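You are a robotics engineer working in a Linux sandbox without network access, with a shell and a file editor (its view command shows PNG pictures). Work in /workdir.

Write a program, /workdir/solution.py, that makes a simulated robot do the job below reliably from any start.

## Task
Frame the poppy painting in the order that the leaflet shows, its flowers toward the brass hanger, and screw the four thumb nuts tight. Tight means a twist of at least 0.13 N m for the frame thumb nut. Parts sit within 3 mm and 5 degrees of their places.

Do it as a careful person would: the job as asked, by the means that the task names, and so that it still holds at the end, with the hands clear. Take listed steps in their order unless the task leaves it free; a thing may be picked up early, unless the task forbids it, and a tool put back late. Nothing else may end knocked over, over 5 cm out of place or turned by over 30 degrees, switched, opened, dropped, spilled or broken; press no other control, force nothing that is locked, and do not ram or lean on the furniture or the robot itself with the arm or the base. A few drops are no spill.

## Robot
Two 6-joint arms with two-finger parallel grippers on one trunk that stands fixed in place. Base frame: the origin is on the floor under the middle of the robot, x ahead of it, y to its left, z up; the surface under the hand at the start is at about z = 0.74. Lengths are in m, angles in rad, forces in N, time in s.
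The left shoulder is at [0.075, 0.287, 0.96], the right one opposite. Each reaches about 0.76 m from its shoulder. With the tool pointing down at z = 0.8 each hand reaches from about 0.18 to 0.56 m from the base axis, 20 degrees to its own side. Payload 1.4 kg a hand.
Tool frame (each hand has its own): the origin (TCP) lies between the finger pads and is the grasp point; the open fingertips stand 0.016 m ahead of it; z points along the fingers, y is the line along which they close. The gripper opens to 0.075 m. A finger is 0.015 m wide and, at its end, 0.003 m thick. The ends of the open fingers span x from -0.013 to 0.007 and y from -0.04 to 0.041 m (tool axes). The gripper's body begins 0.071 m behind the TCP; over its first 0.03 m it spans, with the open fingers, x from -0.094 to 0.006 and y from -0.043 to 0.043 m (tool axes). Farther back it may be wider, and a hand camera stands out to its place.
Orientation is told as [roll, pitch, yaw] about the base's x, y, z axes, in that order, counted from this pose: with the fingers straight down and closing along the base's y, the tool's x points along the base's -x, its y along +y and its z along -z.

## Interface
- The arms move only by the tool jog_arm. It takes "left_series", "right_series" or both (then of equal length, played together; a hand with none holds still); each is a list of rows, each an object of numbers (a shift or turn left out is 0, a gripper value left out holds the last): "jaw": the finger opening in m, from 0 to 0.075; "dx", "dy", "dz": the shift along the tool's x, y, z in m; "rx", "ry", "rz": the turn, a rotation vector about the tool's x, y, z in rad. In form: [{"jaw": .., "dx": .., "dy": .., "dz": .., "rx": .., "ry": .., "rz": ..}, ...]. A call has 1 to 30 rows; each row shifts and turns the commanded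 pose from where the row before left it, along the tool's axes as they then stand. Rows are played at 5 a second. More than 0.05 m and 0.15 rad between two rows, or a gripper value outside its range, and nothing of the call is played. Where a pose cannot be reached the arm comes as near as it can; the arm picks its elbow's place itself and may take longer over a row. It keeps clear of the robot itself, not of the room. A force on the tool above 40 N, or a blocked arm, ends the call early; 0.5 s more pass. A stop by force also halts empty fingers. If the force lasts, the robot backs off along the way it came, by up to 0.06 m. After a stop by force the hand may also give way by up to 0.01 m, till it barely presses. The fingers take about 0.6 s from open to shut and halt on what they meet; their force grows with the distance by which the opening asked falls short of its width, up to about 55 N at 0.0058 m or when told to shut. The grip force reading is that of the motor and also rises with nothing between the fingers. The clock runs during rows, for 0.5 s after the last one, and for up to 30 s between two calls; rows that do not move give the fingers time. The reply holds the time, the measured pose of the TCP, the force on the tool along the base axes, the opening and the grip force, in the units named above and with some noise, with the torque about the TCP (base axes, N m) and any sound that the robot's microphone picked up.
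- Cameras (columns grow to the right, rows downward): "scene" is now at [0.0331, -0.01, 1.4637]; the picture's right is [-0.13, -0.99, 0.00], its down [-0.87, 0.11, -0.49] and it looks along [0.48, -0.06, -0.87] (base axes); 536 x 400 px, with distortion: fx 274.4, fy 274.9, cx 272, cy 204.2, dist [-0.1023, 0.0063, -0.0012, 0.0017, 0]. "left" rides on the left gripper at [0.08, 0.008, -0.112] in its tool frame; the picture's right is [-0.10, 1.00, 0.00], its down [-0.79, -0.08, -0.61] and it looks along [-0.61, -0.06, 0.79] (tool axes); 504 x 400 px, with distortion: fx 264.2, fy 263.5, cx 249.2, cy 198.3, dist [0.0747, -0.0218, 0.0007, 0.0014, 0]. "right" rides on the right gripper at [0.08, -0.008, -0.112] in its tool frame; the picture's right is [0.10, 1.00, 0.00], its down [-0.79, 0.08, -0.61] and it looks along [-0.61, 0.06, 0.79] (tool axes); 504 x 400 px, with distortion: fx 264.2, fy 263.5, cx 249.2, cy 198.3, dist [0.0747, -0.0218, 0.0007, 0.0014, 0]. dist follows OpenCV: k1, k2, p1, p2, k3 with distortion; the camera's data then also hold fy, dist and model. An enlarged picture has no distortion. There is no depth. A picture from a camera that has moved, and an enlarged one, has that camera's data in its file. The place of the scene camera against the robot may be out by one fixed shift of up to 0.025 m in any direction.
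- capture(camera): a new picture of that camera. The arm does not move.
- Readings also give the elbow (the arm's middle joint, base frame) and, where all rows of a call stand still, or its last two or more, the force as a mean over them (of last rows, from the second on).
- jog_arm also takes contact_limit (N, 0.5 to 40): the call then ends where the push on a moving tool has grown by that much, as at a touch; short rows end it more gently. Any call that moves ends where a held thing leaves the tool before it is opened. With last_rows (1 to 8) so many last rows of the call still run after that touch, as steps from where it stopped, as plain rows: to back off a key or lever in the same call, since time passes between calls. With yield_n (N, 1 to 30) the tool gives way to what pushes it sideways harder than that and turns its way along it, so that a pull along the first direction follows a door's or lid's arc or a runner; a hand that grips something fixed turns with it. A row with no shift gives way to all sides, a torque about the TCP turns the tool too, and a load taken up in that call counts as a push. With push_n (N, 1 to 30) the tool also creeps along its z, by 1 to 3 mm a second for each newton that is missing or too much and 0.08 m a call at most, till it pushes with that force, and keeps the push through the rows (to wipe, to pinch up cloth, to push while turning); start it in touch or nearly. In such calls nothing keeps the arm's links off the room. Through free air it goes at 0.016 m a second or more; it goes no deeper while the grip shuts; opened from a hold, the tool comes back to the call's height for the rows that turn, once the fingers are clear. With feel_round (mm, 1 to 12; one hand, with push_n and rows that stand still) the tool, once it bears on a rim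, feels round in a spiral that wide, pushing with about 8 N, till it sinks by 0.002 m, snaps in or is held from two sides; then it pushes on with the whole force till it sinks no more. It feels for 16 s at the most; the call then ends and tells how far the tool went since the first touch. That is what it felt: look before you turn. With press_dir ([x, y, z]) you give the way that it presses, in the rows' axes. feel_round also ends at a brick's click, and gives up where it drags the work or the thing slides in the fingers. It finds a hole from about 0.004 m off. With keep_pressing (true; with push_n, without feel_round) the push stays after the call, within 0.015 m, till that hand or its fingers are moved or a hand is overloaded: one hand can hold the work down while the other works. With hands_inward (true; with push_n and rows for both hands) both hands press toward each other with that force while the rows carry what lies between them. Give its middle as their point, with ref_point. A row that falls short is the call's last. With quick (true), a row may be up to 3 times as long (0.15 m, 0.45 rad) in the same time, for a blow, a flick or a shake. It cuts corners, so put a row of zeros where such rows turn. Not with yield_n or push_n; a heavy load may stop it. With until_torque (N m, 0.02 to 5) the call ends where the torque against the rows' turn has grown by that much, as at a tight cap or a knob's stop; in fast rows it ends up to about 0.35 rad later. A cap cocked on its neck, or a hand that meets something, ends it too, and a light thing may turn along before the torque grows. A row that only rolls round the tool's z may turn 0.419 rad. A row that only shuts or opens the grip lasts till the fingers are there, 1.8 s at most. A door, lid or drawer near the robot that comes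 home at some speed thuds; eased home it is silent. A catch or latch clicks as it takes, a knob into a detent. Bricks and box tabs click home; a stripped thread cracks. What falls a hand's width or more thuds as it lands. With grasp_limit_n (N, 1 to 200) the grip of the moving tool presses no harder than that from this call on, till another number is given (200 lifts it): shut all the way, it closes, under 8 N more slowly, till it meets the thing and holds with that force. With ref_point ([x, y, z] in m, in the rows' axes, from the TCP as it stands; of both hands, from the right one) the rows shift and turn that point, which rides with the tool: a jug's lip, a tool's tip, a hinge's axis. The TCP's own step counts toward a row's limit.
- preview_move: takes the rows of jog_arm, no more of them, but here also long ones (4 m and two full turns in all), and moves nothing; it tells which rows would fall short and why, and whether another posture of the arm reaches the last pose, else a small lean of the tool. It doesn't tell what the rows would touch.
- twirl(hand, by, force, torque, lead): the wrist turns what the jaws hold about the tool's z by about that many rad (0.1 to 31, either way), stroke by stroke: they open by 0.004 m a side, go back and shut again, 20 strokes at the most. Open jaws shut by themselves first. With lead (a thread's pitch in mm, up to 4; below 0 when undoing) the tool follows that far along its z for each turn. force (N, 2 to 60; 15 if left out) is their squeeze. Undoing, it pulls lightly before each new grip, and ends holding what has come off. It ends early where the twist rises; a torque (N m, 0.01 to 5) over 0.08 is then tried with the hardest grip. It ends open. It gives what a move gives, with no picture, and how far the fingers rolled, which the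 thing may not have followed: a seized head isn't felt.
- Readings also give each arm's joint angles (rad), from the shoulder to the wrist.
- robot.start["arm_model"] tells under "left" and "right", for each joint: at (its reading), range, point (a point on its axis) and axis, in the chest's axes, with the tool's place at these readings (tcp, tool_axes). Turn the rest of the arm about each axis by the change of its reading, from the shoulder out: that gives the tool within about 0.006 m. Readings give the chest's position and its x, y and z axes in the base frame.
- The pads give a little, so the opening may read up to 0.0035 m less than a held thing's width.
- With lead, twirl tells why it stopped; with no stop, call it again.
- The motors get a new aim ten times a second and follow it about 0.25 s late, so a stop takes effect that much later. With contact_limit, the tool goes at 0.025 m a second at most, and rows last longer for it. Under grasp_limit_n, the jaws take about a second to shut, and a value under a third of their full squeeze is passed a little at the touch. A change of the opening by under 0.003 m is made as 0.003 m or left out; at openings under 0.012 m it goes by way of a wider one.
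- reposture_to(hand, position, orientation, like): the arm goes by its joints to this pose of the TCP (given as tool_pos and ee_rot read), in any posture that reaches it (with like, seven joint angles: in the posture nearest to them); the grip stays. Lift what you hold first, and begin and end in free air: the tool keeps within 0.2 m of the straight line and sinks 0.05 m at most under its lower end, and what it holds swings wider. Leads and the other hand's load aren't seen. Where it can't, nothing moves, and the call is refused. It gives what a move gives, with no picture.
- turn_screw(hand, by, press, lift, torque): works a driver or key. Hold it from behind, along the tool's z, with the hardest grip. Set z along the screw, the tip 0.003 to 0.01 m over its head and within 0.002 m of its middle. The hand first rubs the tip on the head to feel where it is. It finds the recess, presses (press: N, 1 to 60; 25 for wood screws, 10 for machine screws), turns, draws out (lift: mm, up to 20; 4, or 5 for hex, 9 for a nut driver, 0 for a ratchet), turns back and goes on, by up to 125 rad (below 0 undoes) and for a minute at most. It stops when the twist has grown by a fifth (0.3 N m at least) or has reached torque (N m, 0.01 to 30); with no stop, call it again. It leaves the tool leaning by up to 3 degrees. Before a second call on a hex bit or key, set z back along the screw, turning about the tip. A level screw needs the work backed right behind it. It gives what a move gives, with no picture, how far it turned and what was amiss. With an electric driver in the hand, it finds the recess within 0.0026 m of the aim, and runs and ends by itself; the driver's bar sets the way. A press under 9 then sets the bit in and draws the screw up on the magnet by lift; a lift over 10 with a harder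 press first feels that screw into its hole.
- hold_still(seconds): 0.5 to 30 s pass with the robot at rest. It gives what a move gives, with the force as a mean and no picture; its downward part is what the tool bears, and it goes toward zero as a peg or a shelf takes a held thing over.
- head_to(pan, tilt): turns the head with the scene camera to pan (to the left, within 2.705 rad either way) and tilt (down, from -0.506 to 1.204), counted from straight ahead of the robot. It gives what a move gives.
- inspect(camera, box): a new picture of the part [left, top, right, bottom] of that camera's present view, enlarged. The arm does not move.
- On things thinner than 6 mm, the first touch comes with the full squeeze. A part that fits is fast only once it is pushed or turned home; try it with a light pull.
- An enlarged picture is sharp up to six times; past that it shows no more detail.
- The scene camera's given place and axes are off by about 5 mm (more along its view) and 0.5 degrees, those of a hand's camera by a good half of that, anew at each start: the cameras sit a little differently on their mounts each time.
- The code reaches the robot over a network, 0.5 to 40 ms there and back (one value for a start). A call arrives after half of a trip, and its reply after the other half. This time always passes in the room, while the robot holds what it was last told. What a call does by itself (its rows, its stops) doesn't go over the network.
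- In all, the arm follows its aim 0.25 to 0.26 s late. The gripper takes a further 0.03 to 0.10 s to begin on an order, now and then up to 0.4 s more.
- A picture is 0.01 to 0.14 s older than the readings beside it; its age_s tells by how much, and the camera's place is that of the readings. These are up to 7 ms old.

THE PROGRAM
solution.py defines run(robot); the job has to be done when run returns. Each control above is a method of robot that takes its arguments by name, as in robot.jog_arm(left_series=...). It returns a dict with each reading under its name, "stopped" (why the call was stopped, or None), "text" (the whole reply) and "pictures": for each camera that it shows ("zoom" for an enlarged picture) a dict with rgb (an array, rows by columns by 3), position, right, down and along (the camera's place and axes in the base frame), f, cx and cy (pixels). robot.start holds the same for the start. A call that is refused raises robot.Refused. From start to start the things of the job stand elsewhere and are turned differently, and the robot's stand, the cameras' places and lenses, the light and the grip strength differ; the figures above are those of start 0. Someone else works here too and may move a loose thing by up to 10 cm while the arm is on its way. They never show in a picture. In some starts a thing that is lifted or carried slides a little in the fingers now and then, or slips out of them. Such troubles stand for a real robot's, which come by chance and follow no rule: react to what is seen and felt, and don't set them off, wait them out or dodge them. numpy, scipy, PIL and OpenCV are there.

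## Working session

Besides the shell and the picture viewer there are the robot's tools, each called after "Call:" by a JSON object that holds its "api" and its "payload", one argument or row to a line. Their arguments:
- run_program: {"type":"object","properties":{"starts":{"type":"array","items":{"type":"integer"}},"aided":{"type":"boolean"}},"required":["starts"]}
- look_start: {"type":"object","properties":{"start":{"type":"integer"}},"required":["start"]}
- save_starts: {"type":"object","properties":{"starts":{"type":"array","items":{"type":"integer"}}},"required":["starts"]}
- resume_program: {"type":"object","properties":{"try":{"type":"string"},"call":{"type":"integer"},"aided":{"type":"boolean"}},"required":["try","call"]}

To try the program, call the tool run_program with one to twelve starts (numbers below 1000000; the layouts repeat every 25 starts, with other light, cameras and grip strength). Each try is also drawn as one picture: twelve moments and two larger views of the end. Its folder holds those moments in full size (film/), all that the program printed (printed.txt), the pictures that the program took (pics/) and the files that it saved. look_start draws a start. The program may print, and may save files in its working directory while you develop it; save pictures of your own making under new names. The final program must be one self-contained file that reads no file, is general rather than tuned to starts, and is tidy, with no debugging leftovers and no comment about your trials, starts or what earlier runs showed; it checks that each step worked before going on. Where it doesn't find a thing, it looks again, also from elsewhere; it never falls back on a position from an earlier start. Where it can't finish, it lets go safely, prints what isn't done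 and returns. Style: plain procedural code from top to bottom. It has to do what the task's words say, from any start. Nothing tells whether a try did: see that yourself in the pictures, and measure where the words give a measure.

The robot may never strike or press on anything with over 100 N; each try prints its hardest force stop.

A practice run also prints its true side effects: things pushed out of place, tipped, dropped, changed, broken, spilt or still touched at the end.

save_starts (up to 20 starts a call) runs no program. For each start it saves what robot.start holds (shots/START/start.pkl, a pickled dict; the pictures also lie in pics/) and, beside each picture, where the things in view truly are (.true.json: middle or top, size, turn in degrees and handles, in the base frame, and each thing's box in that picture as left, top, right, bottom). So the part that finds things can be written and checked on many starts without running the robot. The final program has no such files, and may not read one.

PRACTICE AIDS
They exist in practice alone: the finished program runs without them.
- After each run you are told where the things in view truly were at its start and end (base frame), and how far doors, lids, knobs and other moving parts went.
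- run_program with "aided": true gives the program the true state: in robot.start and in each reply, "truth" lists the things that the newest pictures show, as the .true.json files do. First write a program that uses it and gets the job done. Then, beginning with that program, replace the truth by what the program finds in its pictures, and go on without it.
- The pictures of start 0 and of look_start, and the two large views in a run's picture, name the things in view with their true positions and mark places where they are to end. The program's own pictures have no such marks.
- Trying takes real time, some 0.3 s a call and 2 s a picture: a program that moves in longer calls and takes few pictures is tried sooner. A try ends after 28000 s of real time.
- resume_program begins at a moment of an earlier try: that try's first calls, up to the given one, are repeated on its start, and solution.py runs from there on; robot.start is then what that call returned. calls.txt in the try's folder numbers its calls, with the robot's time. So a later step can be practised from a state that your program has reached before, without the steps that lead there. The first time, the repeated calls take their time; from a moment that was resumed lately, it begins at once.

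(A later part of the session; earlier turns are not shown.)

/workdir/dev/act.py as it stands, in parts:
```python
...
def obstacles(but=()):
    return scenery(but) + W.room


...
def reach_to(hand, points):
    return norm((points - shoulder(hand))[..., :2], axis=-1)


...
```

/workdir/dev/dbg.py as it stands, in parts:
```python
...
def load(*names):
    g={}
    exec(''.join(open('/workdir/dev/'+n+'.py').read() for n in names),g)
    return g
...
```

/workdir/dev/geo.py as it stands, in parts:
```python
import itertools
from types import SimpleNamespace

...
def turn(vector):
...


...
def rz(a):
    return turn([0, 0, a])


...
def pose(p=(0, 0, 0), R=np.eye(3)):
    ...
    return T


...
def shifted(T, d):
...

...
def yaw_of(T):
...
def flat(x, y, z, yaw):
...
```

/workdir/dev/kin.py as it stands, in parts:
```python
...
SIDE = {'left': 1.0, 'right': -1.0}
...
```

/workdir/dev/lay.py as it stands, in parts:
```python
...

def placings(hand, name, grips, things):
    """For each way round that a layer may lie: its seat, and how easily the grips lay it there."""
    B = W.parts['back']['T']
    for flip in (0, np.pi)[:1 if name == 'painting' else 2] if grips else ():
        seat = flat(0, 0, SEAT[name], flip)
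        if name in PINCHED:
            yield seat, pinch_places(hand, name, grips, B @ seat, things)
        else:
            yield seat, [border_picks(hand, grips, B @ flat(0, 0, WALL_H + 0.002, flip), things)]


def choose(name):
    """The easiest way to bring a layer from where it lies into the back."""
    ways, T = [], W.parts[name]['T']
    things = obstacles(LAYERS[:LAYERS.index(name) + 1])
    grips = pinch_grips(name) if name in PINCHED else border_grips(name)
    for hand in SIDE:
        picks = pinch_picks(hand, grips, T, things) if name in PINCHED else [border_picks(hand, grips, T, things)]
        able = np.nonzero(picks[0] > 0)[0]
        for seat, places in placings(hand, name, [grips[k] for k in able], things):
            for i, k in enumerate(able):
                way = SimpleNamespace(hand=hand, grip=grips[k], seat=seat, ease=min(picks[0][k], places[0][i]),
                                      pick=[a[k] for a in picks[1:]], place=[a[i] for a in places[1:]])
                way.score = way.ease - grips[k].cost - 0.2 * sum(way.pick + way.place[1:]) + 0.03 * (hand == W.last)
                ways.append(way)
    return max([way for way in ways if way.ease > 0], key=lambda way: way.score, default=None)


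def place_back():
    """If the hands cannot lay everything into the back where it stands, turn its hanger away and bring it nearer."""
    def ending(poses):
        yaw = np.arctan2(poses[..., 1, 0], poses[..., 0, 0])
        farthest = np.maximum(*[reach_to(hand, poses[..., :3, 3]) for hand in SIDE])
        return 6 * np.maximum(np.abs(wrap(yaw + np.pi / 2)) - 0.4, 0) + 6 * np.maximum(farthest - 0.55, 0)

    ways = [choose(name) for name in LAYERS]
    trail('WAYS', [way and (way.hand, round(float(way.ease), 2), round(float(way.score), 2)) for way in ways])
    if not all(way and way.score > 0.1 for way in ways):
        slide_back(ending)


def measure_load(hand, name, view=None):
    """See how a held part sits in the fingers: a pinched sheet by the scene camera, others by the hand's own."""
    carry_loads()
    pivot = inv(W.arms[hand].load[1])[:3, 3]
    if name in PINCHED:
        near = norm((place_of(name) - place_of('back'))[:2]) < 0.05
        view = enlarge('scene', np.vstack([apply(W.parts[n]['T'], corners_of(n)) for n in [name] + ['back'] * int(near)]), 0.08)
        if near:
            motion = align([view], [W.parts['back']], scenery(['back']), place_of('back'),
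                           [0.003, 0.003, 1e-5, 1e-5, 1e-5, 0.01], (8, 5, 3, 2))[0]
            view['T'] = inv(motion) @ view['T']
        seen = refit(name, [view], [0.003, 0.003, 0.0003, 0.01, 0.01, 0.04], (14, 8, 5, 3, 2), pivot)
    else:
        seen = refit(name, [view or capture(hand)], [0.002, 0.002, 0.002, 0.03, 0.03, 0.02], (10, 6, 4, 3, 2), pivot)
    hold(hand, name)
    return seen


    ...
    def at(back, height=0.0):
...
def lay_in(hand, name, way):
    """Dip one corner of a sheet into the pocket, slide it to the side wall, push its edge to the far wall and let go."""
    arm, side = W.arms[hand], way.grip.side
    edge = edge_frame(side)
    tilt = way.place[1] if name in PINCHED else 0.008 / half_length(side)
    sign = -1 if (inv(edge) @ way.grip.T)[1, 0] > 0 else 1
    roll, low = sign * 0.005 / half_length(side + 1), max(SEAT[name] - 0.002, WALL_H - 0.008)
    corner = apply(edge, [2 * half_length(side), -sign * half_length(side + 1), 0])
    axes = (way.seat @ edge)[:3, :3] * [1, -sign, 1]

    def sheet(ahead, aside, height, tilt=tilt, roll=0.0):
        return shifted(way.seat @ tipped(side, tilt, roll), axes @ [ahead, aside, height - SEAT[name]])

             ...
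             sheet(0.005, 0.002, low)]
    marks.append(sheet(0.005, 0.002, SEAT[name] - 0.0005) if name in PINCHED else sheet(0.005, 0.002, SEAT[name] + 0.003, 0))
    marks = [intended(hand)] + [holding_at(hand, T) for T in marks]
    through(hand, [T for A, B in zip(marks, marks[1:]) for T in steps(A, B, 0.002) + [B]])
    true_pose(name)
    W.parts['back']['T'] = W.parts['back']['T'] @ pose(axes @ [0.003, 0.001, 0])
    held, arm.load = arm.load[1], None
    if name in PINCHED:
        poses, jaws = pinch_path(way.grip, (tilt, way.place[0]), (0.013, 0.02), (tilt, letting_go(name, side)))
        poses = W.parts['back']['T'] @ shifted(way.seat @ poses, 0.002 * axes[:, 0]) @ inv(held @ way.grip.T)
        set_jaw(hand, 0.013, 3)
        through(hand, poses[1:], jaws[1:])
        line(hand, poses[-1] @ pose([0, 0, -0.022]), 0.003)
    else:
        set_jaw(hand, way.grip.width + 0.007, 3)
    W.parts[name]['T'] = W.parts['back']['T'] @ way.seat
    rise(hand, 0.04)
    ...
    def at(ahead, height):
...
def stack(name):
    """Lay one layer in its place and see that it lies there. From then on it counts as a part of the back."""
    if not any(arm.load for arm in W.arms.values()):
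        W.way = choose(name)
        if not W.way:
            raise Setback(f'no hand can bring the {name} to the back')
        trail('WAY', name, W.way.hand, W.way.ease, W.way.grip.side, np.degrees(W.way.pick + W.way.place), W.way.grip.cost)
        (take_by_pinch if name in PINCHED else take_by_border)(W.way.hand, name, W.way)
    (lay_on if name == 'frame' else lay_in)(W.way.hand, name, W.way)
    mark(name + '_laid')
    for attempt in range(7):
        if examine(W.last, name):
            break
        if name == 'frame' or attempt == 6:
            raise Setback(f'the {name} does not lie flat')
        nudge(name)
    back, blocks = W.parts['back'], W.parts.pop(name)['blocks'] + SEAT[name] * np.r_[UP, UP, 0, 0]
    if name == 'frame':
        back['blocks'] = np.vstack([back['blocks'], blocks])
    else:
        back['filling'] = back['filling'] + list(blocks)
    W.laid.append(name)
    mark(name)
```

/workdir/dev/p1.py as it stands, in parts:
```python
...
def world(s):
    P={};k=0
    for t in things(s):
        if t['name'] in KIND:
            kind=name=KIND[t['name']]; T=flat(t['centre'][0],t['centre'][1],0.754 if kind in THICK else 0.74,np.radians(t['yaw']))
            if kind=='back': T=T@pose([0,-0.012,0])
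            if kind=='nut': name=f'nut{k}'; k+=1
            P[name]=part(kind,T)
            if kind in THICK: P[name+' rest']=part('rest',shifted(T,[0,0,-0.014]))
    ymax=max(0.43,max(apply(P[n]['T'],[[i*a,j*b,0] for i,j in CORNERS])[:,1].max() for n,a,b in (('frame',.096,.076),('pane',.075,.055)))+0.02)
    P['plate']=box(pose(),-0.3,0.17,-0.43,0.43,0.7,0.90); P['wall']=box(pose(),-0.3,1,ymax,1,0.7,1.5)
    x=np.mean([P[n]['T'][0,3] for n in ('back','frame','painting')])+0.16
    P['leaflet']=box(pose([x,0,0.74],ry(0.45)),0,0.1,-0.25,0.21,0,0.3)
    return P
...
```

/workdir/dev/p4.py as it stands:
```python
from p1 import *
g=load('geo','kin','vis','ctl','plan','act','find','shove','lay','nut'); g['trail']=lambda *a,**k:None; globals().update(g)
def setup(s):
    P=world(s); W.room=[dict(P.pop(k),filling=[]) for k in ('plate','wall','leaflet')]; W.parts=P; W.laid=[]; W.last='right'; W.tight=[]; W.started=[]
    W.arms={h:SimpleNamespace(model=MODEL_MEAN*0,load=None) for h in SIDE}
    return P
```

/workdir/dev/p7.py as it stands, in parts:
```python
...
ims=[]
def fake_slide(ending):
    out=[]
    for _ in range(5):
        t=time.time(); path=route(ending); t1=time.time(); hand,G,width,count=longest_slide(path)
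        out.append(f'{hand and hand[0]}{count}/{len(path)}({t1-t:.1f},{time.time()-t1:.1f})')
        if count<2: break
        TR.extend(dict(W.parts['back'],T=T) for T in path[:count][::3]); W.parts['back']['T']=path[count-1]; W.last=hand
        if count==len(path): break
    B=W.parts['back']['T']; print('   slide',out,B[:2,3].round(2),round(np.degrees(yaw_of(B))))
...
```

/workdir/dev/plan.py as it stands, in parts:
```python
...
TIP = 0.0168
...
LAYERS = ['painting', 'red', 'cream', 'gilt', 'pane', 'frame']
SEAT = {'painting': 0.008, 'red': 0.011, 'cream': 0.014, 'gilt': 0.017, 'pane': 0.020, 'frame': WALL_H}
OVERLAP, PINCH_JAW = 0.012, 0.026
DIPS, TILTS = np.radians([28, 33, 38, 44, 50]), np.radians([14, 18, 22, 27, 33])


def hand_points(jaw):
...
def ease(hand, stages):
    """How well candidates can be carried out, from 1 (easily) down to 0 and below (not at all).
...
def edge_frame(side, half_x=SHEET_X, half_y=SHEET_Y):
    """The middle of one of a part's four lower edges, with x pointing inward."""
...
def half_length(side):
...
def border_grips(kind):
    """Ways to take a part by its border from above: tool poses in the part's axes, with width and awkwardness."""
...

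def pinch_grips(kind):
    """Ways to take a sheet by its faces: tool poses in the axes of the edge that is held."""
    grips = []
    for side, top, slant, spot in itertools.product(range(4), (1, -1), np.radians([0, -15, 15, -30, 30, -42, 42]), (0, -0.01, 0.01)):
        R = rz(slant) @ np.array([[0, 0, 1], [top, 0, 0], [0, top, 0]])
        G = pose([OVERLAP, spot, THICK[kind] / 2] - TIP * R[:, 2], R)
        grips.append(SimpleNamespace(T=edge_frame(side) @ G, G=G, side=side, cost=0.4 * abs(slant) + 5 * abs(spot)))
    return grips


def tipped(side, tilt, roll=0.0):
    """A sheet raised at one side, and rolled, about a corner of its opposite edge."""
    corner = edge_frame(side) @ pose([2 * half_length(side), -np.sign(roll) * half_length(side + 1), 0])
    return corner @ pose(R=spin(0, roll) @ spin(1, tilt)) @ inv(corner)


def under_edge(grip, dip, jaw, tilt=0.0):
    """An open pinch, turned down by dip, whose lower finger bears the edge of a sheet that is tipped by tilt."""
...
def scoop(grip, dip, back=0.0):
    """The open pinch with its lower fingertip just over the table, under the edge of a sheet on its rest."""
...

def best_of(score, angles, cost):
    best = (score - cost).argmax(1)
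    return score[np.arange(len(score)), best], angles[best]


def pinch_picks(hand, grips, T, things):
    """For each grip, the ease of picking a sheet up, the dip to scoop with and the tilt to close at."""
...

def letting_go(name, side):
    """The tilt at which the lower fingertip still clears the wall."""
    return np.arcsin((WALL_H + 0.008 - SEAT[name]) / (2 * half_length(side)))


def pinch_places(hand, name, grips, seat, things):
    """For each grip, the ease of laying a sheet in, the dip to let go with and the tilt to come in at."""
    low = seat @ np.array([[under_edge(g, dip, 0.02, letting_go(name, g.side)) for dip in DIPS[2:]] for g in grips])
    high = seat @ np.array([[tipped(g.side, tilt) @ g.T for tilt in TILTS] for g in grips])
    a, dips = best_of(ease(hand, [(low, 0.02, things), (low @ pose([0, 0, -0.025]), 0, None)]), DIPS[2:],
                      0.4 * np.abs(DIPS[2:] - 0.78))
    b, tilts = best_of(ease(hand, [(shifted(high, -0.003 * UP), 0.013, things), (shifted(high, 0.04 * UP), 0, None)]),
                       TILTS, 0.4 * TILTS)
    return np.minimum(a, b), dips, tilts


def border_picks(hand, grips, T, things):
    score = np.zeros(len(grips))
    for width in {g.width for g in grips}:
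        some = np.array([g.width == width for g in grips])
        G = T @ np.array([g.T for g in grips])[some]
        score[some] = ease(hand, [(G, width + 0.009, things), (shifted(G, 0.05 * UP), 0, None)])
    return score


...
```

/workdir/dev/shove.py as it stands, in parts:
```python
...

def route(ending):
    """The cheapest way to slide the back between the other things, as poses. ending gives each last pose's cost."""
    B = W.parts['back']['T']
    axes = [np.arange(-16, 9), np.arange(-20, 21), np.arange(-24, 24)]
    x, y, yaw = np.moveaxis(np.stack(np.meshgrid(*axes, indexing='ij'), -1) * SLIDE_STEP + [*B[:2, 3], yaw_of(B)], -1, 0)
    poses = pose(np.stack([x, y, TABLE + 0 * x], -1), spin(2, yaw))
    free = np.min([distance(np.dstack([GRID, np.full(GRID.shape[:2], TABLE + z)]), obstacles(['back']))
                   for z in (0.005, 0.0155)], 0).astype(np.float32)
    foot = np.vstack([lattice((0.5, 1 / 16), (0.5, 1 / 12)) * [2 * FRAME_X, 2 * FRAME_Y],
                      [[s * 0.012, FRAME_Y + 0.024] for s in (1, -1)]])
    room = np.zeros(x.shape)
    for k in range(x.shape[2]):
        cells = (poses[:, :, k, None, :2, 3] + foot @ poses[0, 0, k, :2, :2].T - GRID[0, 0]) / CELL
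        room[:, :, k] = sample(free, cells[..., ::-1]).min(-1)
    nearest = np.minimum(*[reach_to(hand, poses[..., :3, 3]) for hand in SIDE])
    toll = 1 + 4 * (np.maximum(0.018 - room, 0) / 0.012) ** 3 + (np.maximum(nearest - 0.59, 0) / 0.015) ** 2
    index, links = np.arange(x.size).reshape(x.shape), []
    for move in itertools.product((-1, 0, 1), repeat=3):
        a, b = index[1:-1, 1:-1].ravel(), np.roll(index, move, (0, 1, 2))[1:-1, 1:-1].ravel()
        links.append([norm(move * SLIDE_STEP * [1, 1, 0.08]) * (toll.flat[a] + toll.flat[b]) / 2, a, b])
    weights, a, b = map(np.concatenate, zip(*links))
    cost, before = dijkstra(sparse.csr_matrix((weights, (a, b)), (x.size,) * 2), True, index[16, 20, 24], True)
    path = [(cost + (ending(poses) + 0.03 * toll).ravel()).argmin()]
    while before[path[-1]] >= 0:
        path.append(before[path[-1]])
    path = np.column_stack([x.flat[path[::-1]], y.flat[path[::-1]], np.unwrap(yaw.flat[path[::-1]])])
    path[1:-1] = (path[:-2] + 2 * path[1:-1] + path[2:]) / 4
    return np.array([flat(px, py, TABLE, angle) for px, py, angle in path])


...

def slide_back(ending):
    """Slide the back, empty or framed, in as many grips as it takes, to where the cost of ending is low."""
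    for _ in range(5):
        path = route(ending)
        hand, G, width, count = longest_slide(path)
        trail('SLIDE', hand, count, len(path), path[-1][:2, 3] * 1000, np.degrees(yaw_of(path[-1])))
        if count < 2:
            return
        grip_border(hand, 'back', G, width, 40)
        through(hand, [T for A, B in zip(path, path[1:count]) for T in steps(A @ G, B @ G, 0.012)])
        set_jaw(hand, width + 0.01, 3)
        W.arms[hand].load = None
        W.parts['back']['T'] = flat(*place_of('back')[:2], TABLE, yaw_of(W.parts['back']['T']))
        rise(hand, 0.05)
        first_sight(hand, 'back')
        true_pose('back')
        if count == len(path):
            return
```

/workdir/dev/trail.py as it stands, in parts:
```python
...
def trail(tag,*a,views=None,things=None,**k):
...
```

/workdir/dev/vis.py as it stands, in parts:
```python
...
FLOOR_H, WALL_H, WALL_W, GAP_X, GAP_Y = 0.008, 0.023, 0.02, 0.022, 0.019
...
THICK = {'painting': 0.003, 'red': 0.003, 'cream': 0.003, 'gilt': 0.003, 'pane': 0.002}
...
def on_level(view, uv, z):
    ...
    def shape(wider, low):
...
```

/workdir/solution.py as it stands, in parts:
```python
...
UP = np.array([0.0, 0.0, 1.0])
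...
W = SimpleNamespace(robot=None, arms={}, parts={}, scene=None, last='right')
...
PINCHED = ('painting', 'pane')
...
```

View /tmp/a.png

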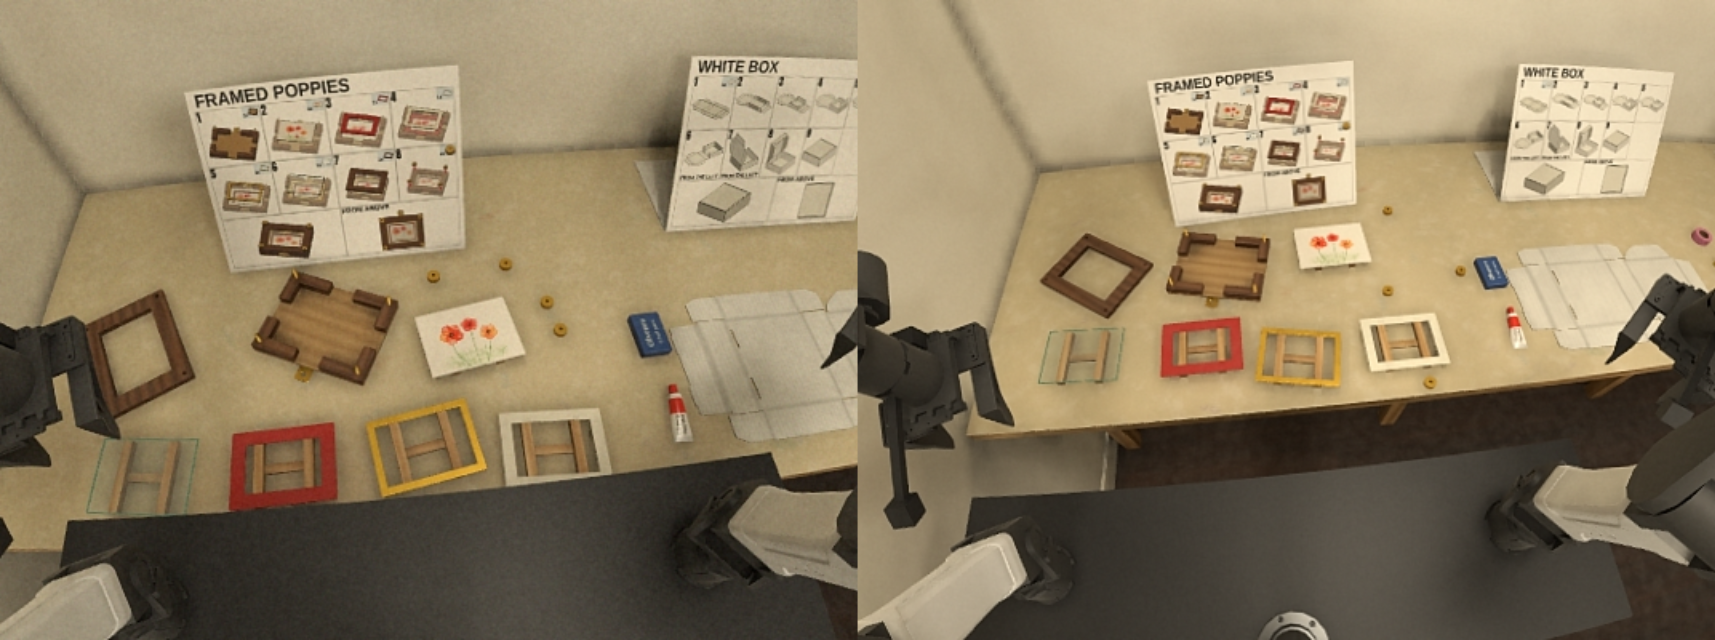

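```bash
cd /workdir/dev && python3 - <<'E'
from p4 import *
import pickle
for run,pts in (('73',[(68,521),(400,489),(772,455)]),('57',[(972-857.6,498),(1300-857.6,468),(1577-857.6,440)])):
    d=pickle.load(open(f'/workdir/runs/031_start{run}/survey.pkl','rb')); v=d['views'][0]
    uv=np.array(pts)/1.6
    print(v['T'][:3,3]); 
    for z in (0.86,0.893): print(z,on_level(v,uv,z))
    print('left edge',on_level(v,np.array([(85,190),(45,320)] if run=='73' else [(1040-857.6,175),(968-857.6,433)])/1.6,0.74))
E
python3 - <<'E'
import re
f='/workdir/dev/plan.py'; s=open(f).read()
a='''    for side, top, slant, spot in itertools.product(range(4), (1, -1), np.radians([0, -15, 15, -30, 30, -42, 42]), (0, -0.01, 0.01)):
'''
b='''    for side, top, slant, spot in itertools.product(range(4), (1, -1), np.radians(np.arange(-48, 49, 8)), np.arange(-3, 4) * 0.01):
'''
assert a in s; s=s.replace(a,b)
a='''def letting_go(name, side):
    """The tilt at which the lower fingertip still clears the wall."""
    return np.arcsin((WALL_H + 0.008 - SEAT[name]) / (2 * half_length(side)))
'''
b='''def letting_go(name, side, high):
    """The tilt at which a sheet's edge, and the fingertip under it, is so high over the wall."""
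    return np.arcsin((WALL_H + high - SEAT[name]) / (2 * half_length(side)))
'''
assert a in s; s=s.replace(a,b)
a=s[s.index('def pinch_places'):s.index('def border_picks')]
b='''def pinch_places(hand, name, grips, seat, things):
    """For each grip, the ease of laying a sheet in, the dip and height to let go with and the tilt to come in at."""
    ends = np.array(list(itertools.product(DIPS[2:], (0.008, 0.013))))
    low = seat @ np.array([[under_edge(g, dip, 0.02, letting_go(name, g.side, up)) for dip, up in ends] for g in grips])
    high = seat @ np.array([[tipped(g.side, tilt) @ g.T for tilt in TILTS] for g in grips])
    a, ends = best_of(ease(hand, [(low, 0.02, things), (low @ pose([0, 0, -0.025]), 0, None)]), ends,
                      0.4 * np.abs(ends[:, 0] - 0.78) + 40 * ends[:, 1])
    b, tilts = best_of(ease(hand, [(shifted(high, -0.003 * UP), 0.013, things), (shifted(high, 0.04 * UP), 0, None)]),
                       TILTS, 0.4 * TILTS)
    return np.minimum(a, b), ends[:, 0], tilts, ends[:, 1]


'''
s=s.replace(a,b); open(f,'w').write(s)
f='/workdir/dev/lay.py'; s=open(f).read()
s=s.replace("(tilt, letting_go(name, side)))","(tilt, letting_go(name, side, way.place[2])))")
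s=s.replace("0.2 * sum(way.pick + way.place[1:]) +","0.2 * sum(way.pick + way.place[1:2]) - 30 * sum(way.place[2:]) +")
s=s.replace("way.score > 0.1","way.score > -0.1")
open(f,'w').write(s)
E
sed -i "s/def ways(): .*/def ways(): return ' '.join(f'{w.hand[0]}{w.ease:.1f}\/{w.score:.1f}'+(f'[{w.grip.side} {w.grip.G[1,3]*1000+16.8*w.grip.G[1,2]:.0f} {np.degrees(np.arcsin(w.grip.G[1,2])):.0f} {w.place[2]}]' if w.place else '') if w else '----' for w in map(choose,LAYERS))/" p7.py; time python3 p7.py 9 16 17 18 20 23
```

```text
[ 0.035  -0.0082  1.4653]
0.86 [[ 0.159   0.4303  0.86  ]
 [ 0.1701  0.0203  0.86  ]
 [ 0.156  -0.451   0.86  ]]
0.893 [[ 0.1522  0.4064  0.893 ]
 [ 0.1627  0.0187  0.893 ]
 [ 0.1494 -0.4269  0.893 ]]
left edge [[0.8705 0.6661 0.74  ]
 [0.5415 0.6533 0.74  ]]
[ 0.0352 -0.0082  1.4654]
0.86 [[ 0.155   0.4373  0.86  ]
 [ 0.1642 -0.0311  0.86  ]
 [ 0.154  -0.4412  0.86  ]]
0.893 [[ 0.1485  0.413   0.893 ]
 [ 0.1571 -0.0299  0.893 ]
 [ 0.1475 -0.4176  0.893 ]]
left edge [[0.9841 0.5632 0.74  ]
 [0.2956 0.5603 0.74  ]]
9 -98 r1.0/0.6[2 0 0 0.008] l1.0/1.0 l1.0/0.9 l1.0/1.0 r0.5/-0.4[2 -20 16 0.013] l1.0/1.0
   slide ['r2/2(0.9,0.0)'] [0.42 0.11] -98
   after r1.0/0.6[2 0 0 0.008] l1.0/1.0 l1.0/0.9 l1.0/1.0 r0.5/-0.4[2 -20 16 0.013] l1.0/1.0
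16 -18 r1.0/0.3[0 0 24 0.008] r1.0/1.0 r1.0/1.0 r1.0/1.0 l0.9/0.0[2 -30 -32 0.008] l1.0/1.0
17 -72 l1.0/0.5[1 0 0 0.008] l1.0/1.0 l1.0/0.9 l1.0/1.0 r0.9/0.2[2 -30 -24 0.008] l1.0/0.9
18 -93 r1.0/0.5[1 0 0 0.008] r1.0/1.0 r1.0/1.0 r1.0/1.0 r0.3/-0.5[2 -30 8 0.008] l1.0/1.0
   slide ['r1/1(1.0,0.0)'] [ 0.47 -0.04] -93
20 -92 r1.0/0.5[1 0 0 0.008] l1.0/1.0 r1.0/0.9 l1.0/1.0 r1.0/0.2[2 -0 -40 0.008] l1.0/0.9
23 65 ---- l1.0/1.0 l1.0/0.9 l1.0/1.0 r0.3/-0.4[2 -30 8 0.008] l1.0/1.0
   slide ['l19/19(1.0,0.2)'] [0.42 0.11] -70
   after l1.0/0.5[1 0 0 0.008] l1.0/1.0 l1.0/1.0 l1.0/1.0 ---- l1.0/1.0
real	1m57.515s
user	1m57.659s
sys	0m0.467s
```

```bash
cd /workdir/dev && sed -i 's/-0.3,0.17,-0.43/-0.3,0.163,-0.43/' p1.py && sed -i 's/np.radians(np.arange(-48, 49, 8)), np.arange(-3, 4) \* 0.01)/np.radians(np.arange(-45, 46, 11.25)), np.arange(-2, 3) * 0.0125)/' plan.py && cat > p10.py <<'E'
from p4 import *
for s in map(int,sys.argv[1:]):
    P=setup(s); B0=P['back']['T']; print(s,'back',B0[:2,3],np.degrees(yaw_of(B0)).round()); pk={}
    for name in PINCHED:
        grips=pinch_grips(name); things=obstacles(LAYERS[:LAYERS.index(name)+1]+['back'])
        for hand in SIDE:
            t=time.time(); a=pinch_picks(hand,grips,P[name]['T'],things)[0]; able=np.nonzero(a>0.3)[0]
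            pk[name,hand]=([grips[k] for k in able],a[able]); print(name,hand,len(able),'%.1fs'%(time.time()-t),end='; ')
    print()
    for dy in (-0.05,0,0.05):
      out=[]
      for yaw in range(-165,1,15):
        P['back']['T']=flat(B0[0,3],B0[1,3]+dy,0.74,np.radians(yaw)); r=[]
        for name in PINCHED:
            best=-0.9
            for hand in SIDE:
                G,a=pk[name,hand]
                for seat,pl in placings(hand,name,G,[P['back']]+W.room): best=max(best,(np.minimum(a,pl[0])-[x.cost for x in G]).max())
            r.append(best)
        out.append('%4.1f/%4.1f'%tuple(r))
      print('  %5.2f'%dy,' '.join(out))
E
time python3 p10.py 9 18 23 17
```

```text
9 back [0.4361 0.1117] -98.0
painting left 36 0.9s; painting right 42 0.9s; pane left 5 0.9s; pane right 13 0.8s; 
  -0.05  0.3/ 0.8  1.0/ 0.8  1.0/ 0.6  1.0/-0.1  1.0/ 0.0  1.0/ 0.0  1.0/ 0.0  1.0/ 0.7  1.0/ 0.8  0.9/ 0.8  0.8/ 0.8  0.5/ 0.8
   0.00  0.2/ 0.7  0.9/ 0.8  1.0/ 0.8  1.0/ 0.3  1.0/ 0.0  1.0/ 0.0  1.0/ 0.0  1.0/ 0.4  1.0/ 0.7  1.0/ 0.8  0.8/ 0.8  0.7/ 0.8
   0.05 -0.0/ 0.7  0.8/ 0.8  1.0/ 0.8  1.0/ 0.4  1.0/-0.0  1.0/ 0.0  1.0/-0.4  1.0/ 0.0  1.0/ 0.7  1.0/ 0.8  0.8/ 0.8  0.8/ 0.8
18 back [ 0.465  -0.0414] -93.0
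painting left 15 0.8s; painting right 59 0.9s; pane left 2 0.9s; pane right 21 0.9s; 
  -0.05  0.7/ 0.9  0.9/ 0.9  1.0/ 0.9  1.0/ 0.9  1.0/ 0.9  1.0/ 0.7  1.0/ 0.8  1.0/ 0.8  1.0/ 0.8  1.0/ 0.8  1.0/ 0.8  1.0/ 0.8
   0.00  0.5/ 0.9  0.8/ 0.9  0.9/ 0.9  1.0/ 0.9  1.0/ 0.9  1.0/ 0.3  1.0/ 0.7  1.0/ 0.8  1.0/ 0.8  1.0/ 0.8  1.0/ 0.8  1.0/ 0.8
   0.05  0.0/ 0.8  0.7/ 0.9  0.8/ 0.9  0.9/ 0.9  1.0/ 0.9  1.0/ 0.4  1.0/ 0.5  1.0/ 0.8  1.0/ 0.8  1.0/ 0.8  1.0/ 0.8  1.0/ 0.8
23 back [0.4669 0.1349] 65.0
painting left 41 0.8s; painting right 48 0.9s; pane left 5 0.9s; pane right 8 0.8s; 
  -0.05 -0.1/ 0.9  1.0/ 0.7  1.0/ 0.7  1.0/ 0.4  1.0/ 0.4  1.0/ 0.1  1.0/-0.9  1.0/ 0.1  1.0/ 0.9  1.0/ 0.9  1.0/ 0.9  0.6/ 0.9
   0.00 -0.4/ 0.8  0.9/ 0.9  1.0/ 0.7  1.0/ 0.4  1.0/ 0.4  1.0/-0.3  1.0/-0.9  1.0/-0.3  1.0/ 0.6  1.0/ 0.9  1.0/ 0.9  0.7/ 0.9
   0.05 -0.6/ 0.9  0.6/ 0.9  1.0/ 0.7  1.0/ 0.5  1.0/ 0.4  1.0/-0.9  1.0/-0.9  1.0/-0.9  1.0/ 0.2  1.0/ 0.6  0.9/ 0.8  0.8/ 0.9
17 back [0.4986 0.1123] -72.0
painting left 34 0.8s; painting right 48 0.9s; pane left 12 0.9s; pane right 18 0.8s; 
  -0.05  0.2/ 1.0  1.0/ 1.0  1.0/ 1.0  1.0/ 1.0  1.0/ 1.0  1.0/ 1.0  1.0/ 0.9  1.0/-0.1  1.0/ 0.8  1.0/ 1.0  1.0/ 1.0  0.6/ 1.0
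   0.00 -0.0/ 1.0  1.0/ 1.0  1.0/ 1.0  1.0/ 1.0  1.0/ 1.0  1.0/ 1.0  1.0/ 0.7  1.0/-0.6  1.0/ 0.4  1.0/ 1.0  1.0/ 1.0  0.7/ 1.0
   0.05 -0.3/ 1.0  0.9/ 1.0  1.0/ 1.0  1.0/ 1.0  1.0/ 1.0  1.0/ 0.9  1.0/ 0.7  1.0/-0.9  1.0/ 0.2  1.0/ 1.0  1.0/ 1.0  0.8/ 1.0
real	0m42.405s
user	0m42.427s
sys	0m0.108s
```

```bash
cd /workdir/dev && python3 - <<'E'
def sub(f,a,b,n=1):
    s=open(f).read(); assert a in s,(f,a); open(f,'w').write(s.replace(a,b,n))
def cut(f,a,b,new):
    s=open(f).read(); i=s.index(a); j=s.index(b,i); open(f,'w').write(s[:i]+new+s[j:])
sub('geo.py','import itertools\n','import functools\nimport itertools\n')
cut('plan.py','def pinch_grips','def tipped','')
cut('plan.py','def best_of','def border_picks','''def letting_go(kind, side, high):
    """The tilt at which a sheet's edge, and the fingertip under it, is so high over the wall."""
    return np.arcsin((WALL_H + high - SEAT[kind]) / (2 * half_length(side)))


@functools.lru_cache
def pinch_grips(kind):
    """Ways to take a sheet by its faces. G is the tool's pose in the axes of the edge that is held.

    With each go the poses, in the sheet's axes, to scoop it up, to carry it tipped and to let go of it.
    """
    grips = []
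    for side, top, slant, spot in itertools.product(range(4), (1, -1), np.arange(-4, 5) * 0.2, np.arange(-2, 3) * 0.0125):
        R = rz(slant) @ np.array([[0, 0, 1], [top, 0, 0], [0, top, 0]])
        G = pose([OVERLAP, spot, THICK[kind] / 2] - TIP * R[:, 2], R)
        grip = SimpleNamespace(T=edge_frame(side) @ G, G=G, side=side, cost=0.4 * abs(slant) + 8 * abs(spot))
        grip.scoops = [scoop(grip, dip) for dip in DIPS]
        grip.carries = [tipped(side, tilt) @ grip.T for tilt in TILTS]
        grip.releases = [under_edge(grip, dip, 0.02, letting_go(kind, side, high)) for dip, high in RELEASES]
        grips.append(grip)
    return grips


def best_of(score, choices, cost):
    best = (score - cost).argmax(1)
    return score[np.arange(len(score)), best], choices[best]


def pinch_picks(hand, grips, T, things):
    """For each grip, the ease of picking a sheet up, the dip to scoop with and the tilt to close at."""
    low, high = T @ np.array([g.scoops for g in grips]), T @ np.array([g.carries for g in grips])
    out = shifted(low, -0.018 * (T @ np.array([edge_frame(g.side) for g in grips]))[:, None, :3, 0])
    a, dips = best_of(ease(hand, [(low, PINCH_JAW, things), (out, PINCH_JAW, things), (shifted(out, 0.04 * UP), 0, None)]),
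                      DIPS, 0.4 * DIPS)
    b, tilts = best_of(ease(hand, [(high, 0.006, things), (shifted(high, 0.04 * UP), 0, None)]), TILTS, 0.4 * TILTS)
    return np.minimum(a, b), dips, tilts


def pinch_places(hand, grips, seat, things):
    """For each grip, the ease of laying a sheet in, the tilt to come in at, and the dip and height to let go with."""
    low, high = seat @ np.array([g.releases for g in grips]), seat @ np.array([g.carries for g in grips])
    a, ends = best_of(ease(hand, [(low, 0.02, things), (low @ pose([0, 0, -0.025]), 0, None)]), RELEASES,
                      0.4 * np.abs(RELEASES[:, 0] - 0.78) + 40 * RELEASES[:, 1])
    b, tilts = best_of(ease(hand, [(shifted(high, -0.003 * UP), 0.013, things), (shifted(high, 0.04 * UP), 0, None)]),
                       TILTS, 0.4 * TILTS)
    return np.minimum(a, b), tilts, *ends.T


''')
sub('plan.py',"np.radians([14, 18, 22, 27, 33])\n","np.radians([14, 18, 22, 27, 33])\nRELEASES = np.array(list(itertools.product(DIPS[2:], (0.008, 0.013))))\n")
cut('lay.py','def placings','def measure_load','''def pickings(name):
    """For each hand, the grips that can pick a layer up where it lies, each with its ease and its angles."""
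    T, things = W.parts[name]['T'], obstacles(LAYERS[:LAYERS.index(name) + 1])
    grips, picks = (pinch_grips(name), pinch_picks) if name in PINCHED else (border_grips(name), border_picks)
    return {hand: [(grip, *pick) for grip, *pick in zip(grips, *picks(hand, grips, T, things)) if pick[0] > 0]
            for hand in SIDE}


def choose(name, picks, B):
    """The easiest way to lay a layer into the back, if that stands at B. None if there is no way."""
    ways = []
    things = obstacles(LAYERS[:LAYERS.index(name) + 1] + ['back']) + [dict(W.parts['back'], T=B)]
    for hand, flip in itertools.product([hand for hand in picks if picks[hand]], (0, np.pi)[:1 + (name != 'painting')]):
        grips, seat = [pick[0] for pick in picks[hand]], flat(0, 0, SEAT[name], flip)
        if name in PINCHED:
            places = pinch_places(hand, grips, B @ seat, things)
        else:
            places = border_picks(hand, grips, B @ flat(0, 0, WALL_H + 0.002, flip), things)
        for (grip, a, *pick), b, *place in zip(picks[hand], *places):
            awkward = grip.cost + (0.2 * (sum(pick) + place[0]) + 30 * place[2] - 0.45 if name in PINCHED else 0)
            if b > 0:
                ways.append(SimpleNamespace(hand=hand, grip=grip, seat=seat, pick=pick, place=place,
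                                            score=min(a, b) - awkward + 0.03 * (hand == W.last)))
    return max(ways, key=lambda way: way.score, default=None)


def place_back():
    """If the hands cannot easily lay everything into the back where it stands, turn it and bring it nearer."""
    picks = {name: pickings(name) for name in LAYERS}

    def hardship(B, names=PINCHED):
        ways = [choose(name, picks[name], B) for name in names]
        return 1 - min(way.score if way else -2 for way in ways)

    def ending(poses):
        return 6 * np.maximum(np.maximum(*[reach_to(hand, poses[..., :3, 3]) for hand in SIDE]) - 0.56, 0)

    trail('WAYS', [round(float(hardship(W.parts['back']['T'], [name])), 2) for name in LAYERS])
    if hardship(W.parts['back']['T'], LAYERS) > 0.55:
        slide_back(ending, lambda B: 3 * hardship(B))


''')
sub('lay.py',"    tilt = way.place[1] if","    tilt = way.place[0] if")
sub('lay.py',"(tilt, way.place[0]), (0.013","(tilt, way.place[1]), (0.013")
sub('lay.py',"        W.way = choose(name)\n","        W.way = choose(name, pickings(name), W.parts['back']['T'])\n")
sub('lay.py',"W.way.hand, W.way.ease,","W.way.hand, W.way.score,")
sub('plan.py','''        score[some] = ease(hand, [(G, width + 0.009, things), (shifted(G, 0.05 * UP), 0, None)])
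    return score
''','''        score[some] = ease(hand, [(G, width + 0.009, things), (shifted(G, 0.05 * UP), 0, None)])
    return (score,)
''')
sub('shove.py','''def route(ending):
    """The cheapest way to slide the back between the other things, as poses. ending gives each last pose's cost."""''','''def route(ending, judge):
    """The cheapest way to slide the back between the other things, as poses.

    ending gives a cost for stopping at each of many poses, and judge a further one for the best place at each turn.
    """''')
sub('shove.py','''    path = [(cost + (ending(poses) + 0.03 * toll).ravel()).argmin()]
''','''    cost = cost.reshape(x.shape) + ending(poses) + 0.03 * toll
    ends = [index[..., k].flat[cost[..., k].argmin()] for k in range(0, x.shape[2], 2)]
    path = [min(ends, key=lambda end: cost.flat[end] + judge(poses.reshape(-1, 4, 4)[end]))]
''')
sub('shove.py',"def slide_back(ending):","def slide_back(ending, judge):")
sub('shove.py',"route(ending)\n        hand","route(ending, judge)\n        hand")
sub('p7.py','def fake_slide(ending):','def fake_slide(ending,judge):')
sub('p7.py','route(ending)','route(ending,judge)')
s=open('p7.py').read()
import re
s=re.sub(r"def ways\(\).*","def ways(): return ' '.join(f'{w.hand[0]}{w.score:.1f}'+(f'[{w.grip.side} {w.grip.G[1,3]*1000+16.8*w.grip.G[1,2]:.0f} {np.degrees(np.arcsin(w.grip.G[1,2])):.0f} {w.place[2]}]' if w.place else '') if w else '----' for w in [choose(n,pickings(n),W.parts['back']['T']) for n in LAYERS])",s)
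open('p7.py','w').write(s)
E
time python3 p7.py
```

```text
0 -95 l0.8[0 -12 11 0.008] r1.0 r1.0 r1.0 r1.0[2 0 0 0.008] l0.9
1 -96 r1.0[2 0 0 0.008] l1.0 l0.9 l1.0 r0.8[2 -13 -11 0.008] l1.0
2 86 ---- r1.0 r1.0 r1.0 r1.0[2 0 0 0.008] l1.0
   slide ['r18/23(2.7,0.2)', 'r7/7(2.5,0.1)'] [ 0.49 -0.05] -102
   after r1.0[1 0 0 0.008] r1.0 r1.0 r1.0 r1.0[2 0 0 0.008] l1.0
3 -136 r0.9[2 0 0 0.008] l1.0 l0.9 l1.0 l0.8[2 0 -23 0.008] l0.9
4 -91 l0.9[0 0 11 0.008] l1.0 l0.9 l1.0 r0.9[2 -0 -11 0.008] l1.0
5 -96 r0.9[1 0 0 0.008] l1.0 l0.9 l1.0 r1.0[2 0 0 0.008] l1.0
6 -91 r0.8[1 0 0 0.008] r0.9 r0.9 r0.9 r0.9[2 -0 -11 0.008] l0.8
7 78 ---- l0.8 l0.1 l0.8 r0.9[2 -0 -11 0.008] l0.8
   slide ['l13/25(3.7,0.1)', 'l7/7(3.7,0.0)'] [0.6  0.03] -12
   after r0.9[1 -0 -11 0.008] l0.9 l0.9 l0.9 l0.9[2 -0 -11 0.008] l0.9
8 -101 r1.0[2 0 0 0.008] r1.0 r1.0 r1.0 r1.0[2 0 0 0.008] l0.9
9 -98 r1.0[2 0 0 0.008] l1.0 l0.9 l1.0 l-0.2[3 -13 -46 0.008] l1.0
   slide ['r9/9(2.9,0.1)'] [0.45 0.1 ] -38
   after r1.0[1 0 0 0.008] l1.0 l0.9 l1.0 r0.8[2 0 34 0.008] l1.0
10 162 ---- r0.9 r0.9 r0.9 l0.8[2 0 -23 0.008] l0.8
   slide ['l15/15(3.3,0.1)'] [ 0.53 -0.01] -93
   after r0.8[2 0 -23 0.008] l1.0 r1.0 l1.0 r1.0[2 0 0 0.008] l1.0
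11 172 ---- r0.9 r0.9 r0.9 l0.6[2 -0 -34 0.008] l0.8
   slide ['l13/13(3.5,0.1)'] [0.56 0.  ] -98
   after r0.9[1 0 0 0.008] l0.9 r0.9 l0.9 r0.9[2 0 0 0.008] l0.9
12 -84 r1.0[1 0 0 0.008] l1.0 l0.9 l1.0 r0.9[2 0 -23 0.008] l1.0
13 -89 r0.9[2 0 -23 0.008] r1.0 r1.0 r1.0 r1.0[2 0 0 0.008] l1.0
14 -92 r0.9[2 -0 -11 0.008] r1.0 r1.0 r1.0 r1.0[2 0 0 0.008] l0.9
15 -163 r0.2[2 -0 -11 0.008] l0.9 r0.8 l0.9 l0.9[2 -0 -11 0.008] l0.7
   slide ['l11/11(3.6,0.0)'] [0.54 0.05] -88
   after r0.9[1 0 11 0.008] l1.0 l0.9 l1.0 r0.9[2 -0 -11 0.008] l1.0
16 -18 r0.7[1 12 -11 0.008] r1.0 r1.0 r1.0 l0.4[2 -25 -34 0.008] l1.0
   slide ['r11/11(2.8,0.1)'] [ 0.5  -0.03] -93
   after r0.9[1 0 0 0.008] r1.0 r1.0 r1.0 r1.0[2 0 0 0.008] l0.9
17 -72 l1.0[1 0 0 0.008] l1.0 l0.9 l1.0 r0.6[2 -25 -23 0.008] l0.9
18 -93 r0.9[1 0 0 0.008] r1.0 r1.0 r1.0 r0.5[2 -12 11 0.013] l1.0
19 112 ---- l1.0 l0.9 l1.0 r0.7[2 -0 -34 0.008] l0.8
   slide ['l13/13(3.6,0.1)'] [0.53 0.01] 22
   after r0.7[1 0 -23 0.008] l1.0 r0.9 l1.0 l0.9[2 -0 -11 0.008] l1.0
20 -92 r0.9[1 0 0 0.008] l1.0 r0.9 l1.0 r0.7[1 0 46 0.008] l0.9
21 -89 r1.0[2 0 0 0.008] l1.0 r1.0 l1.0 r0.9[2 -12 0 0.008] l1.0
22 -98 r1.0[1 0 0 0.008] r1.0 r1.0 r1.0 r1.0[2 0 0 0.008] l1.0
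23 65 ---- l1.0 l0.9 l1.0 r0.2[2 -12 11 0.013] l1.0
   slide ['r13/13(2.7,0.1)'] [0.44 0.11] -25
   after l0.7[1 0 -23 0.008] l1.0 l0.9 l1.0 r0.7[2 0 23 0.008] l1.0
24 -89 r0.9[1 0 0 0.008] r1.0 r1.0 r1.0 r1.0[2 0 0 0.008] l1.0
real	1m26.762s
user	1m26.483s
sys	0m0.658s
```

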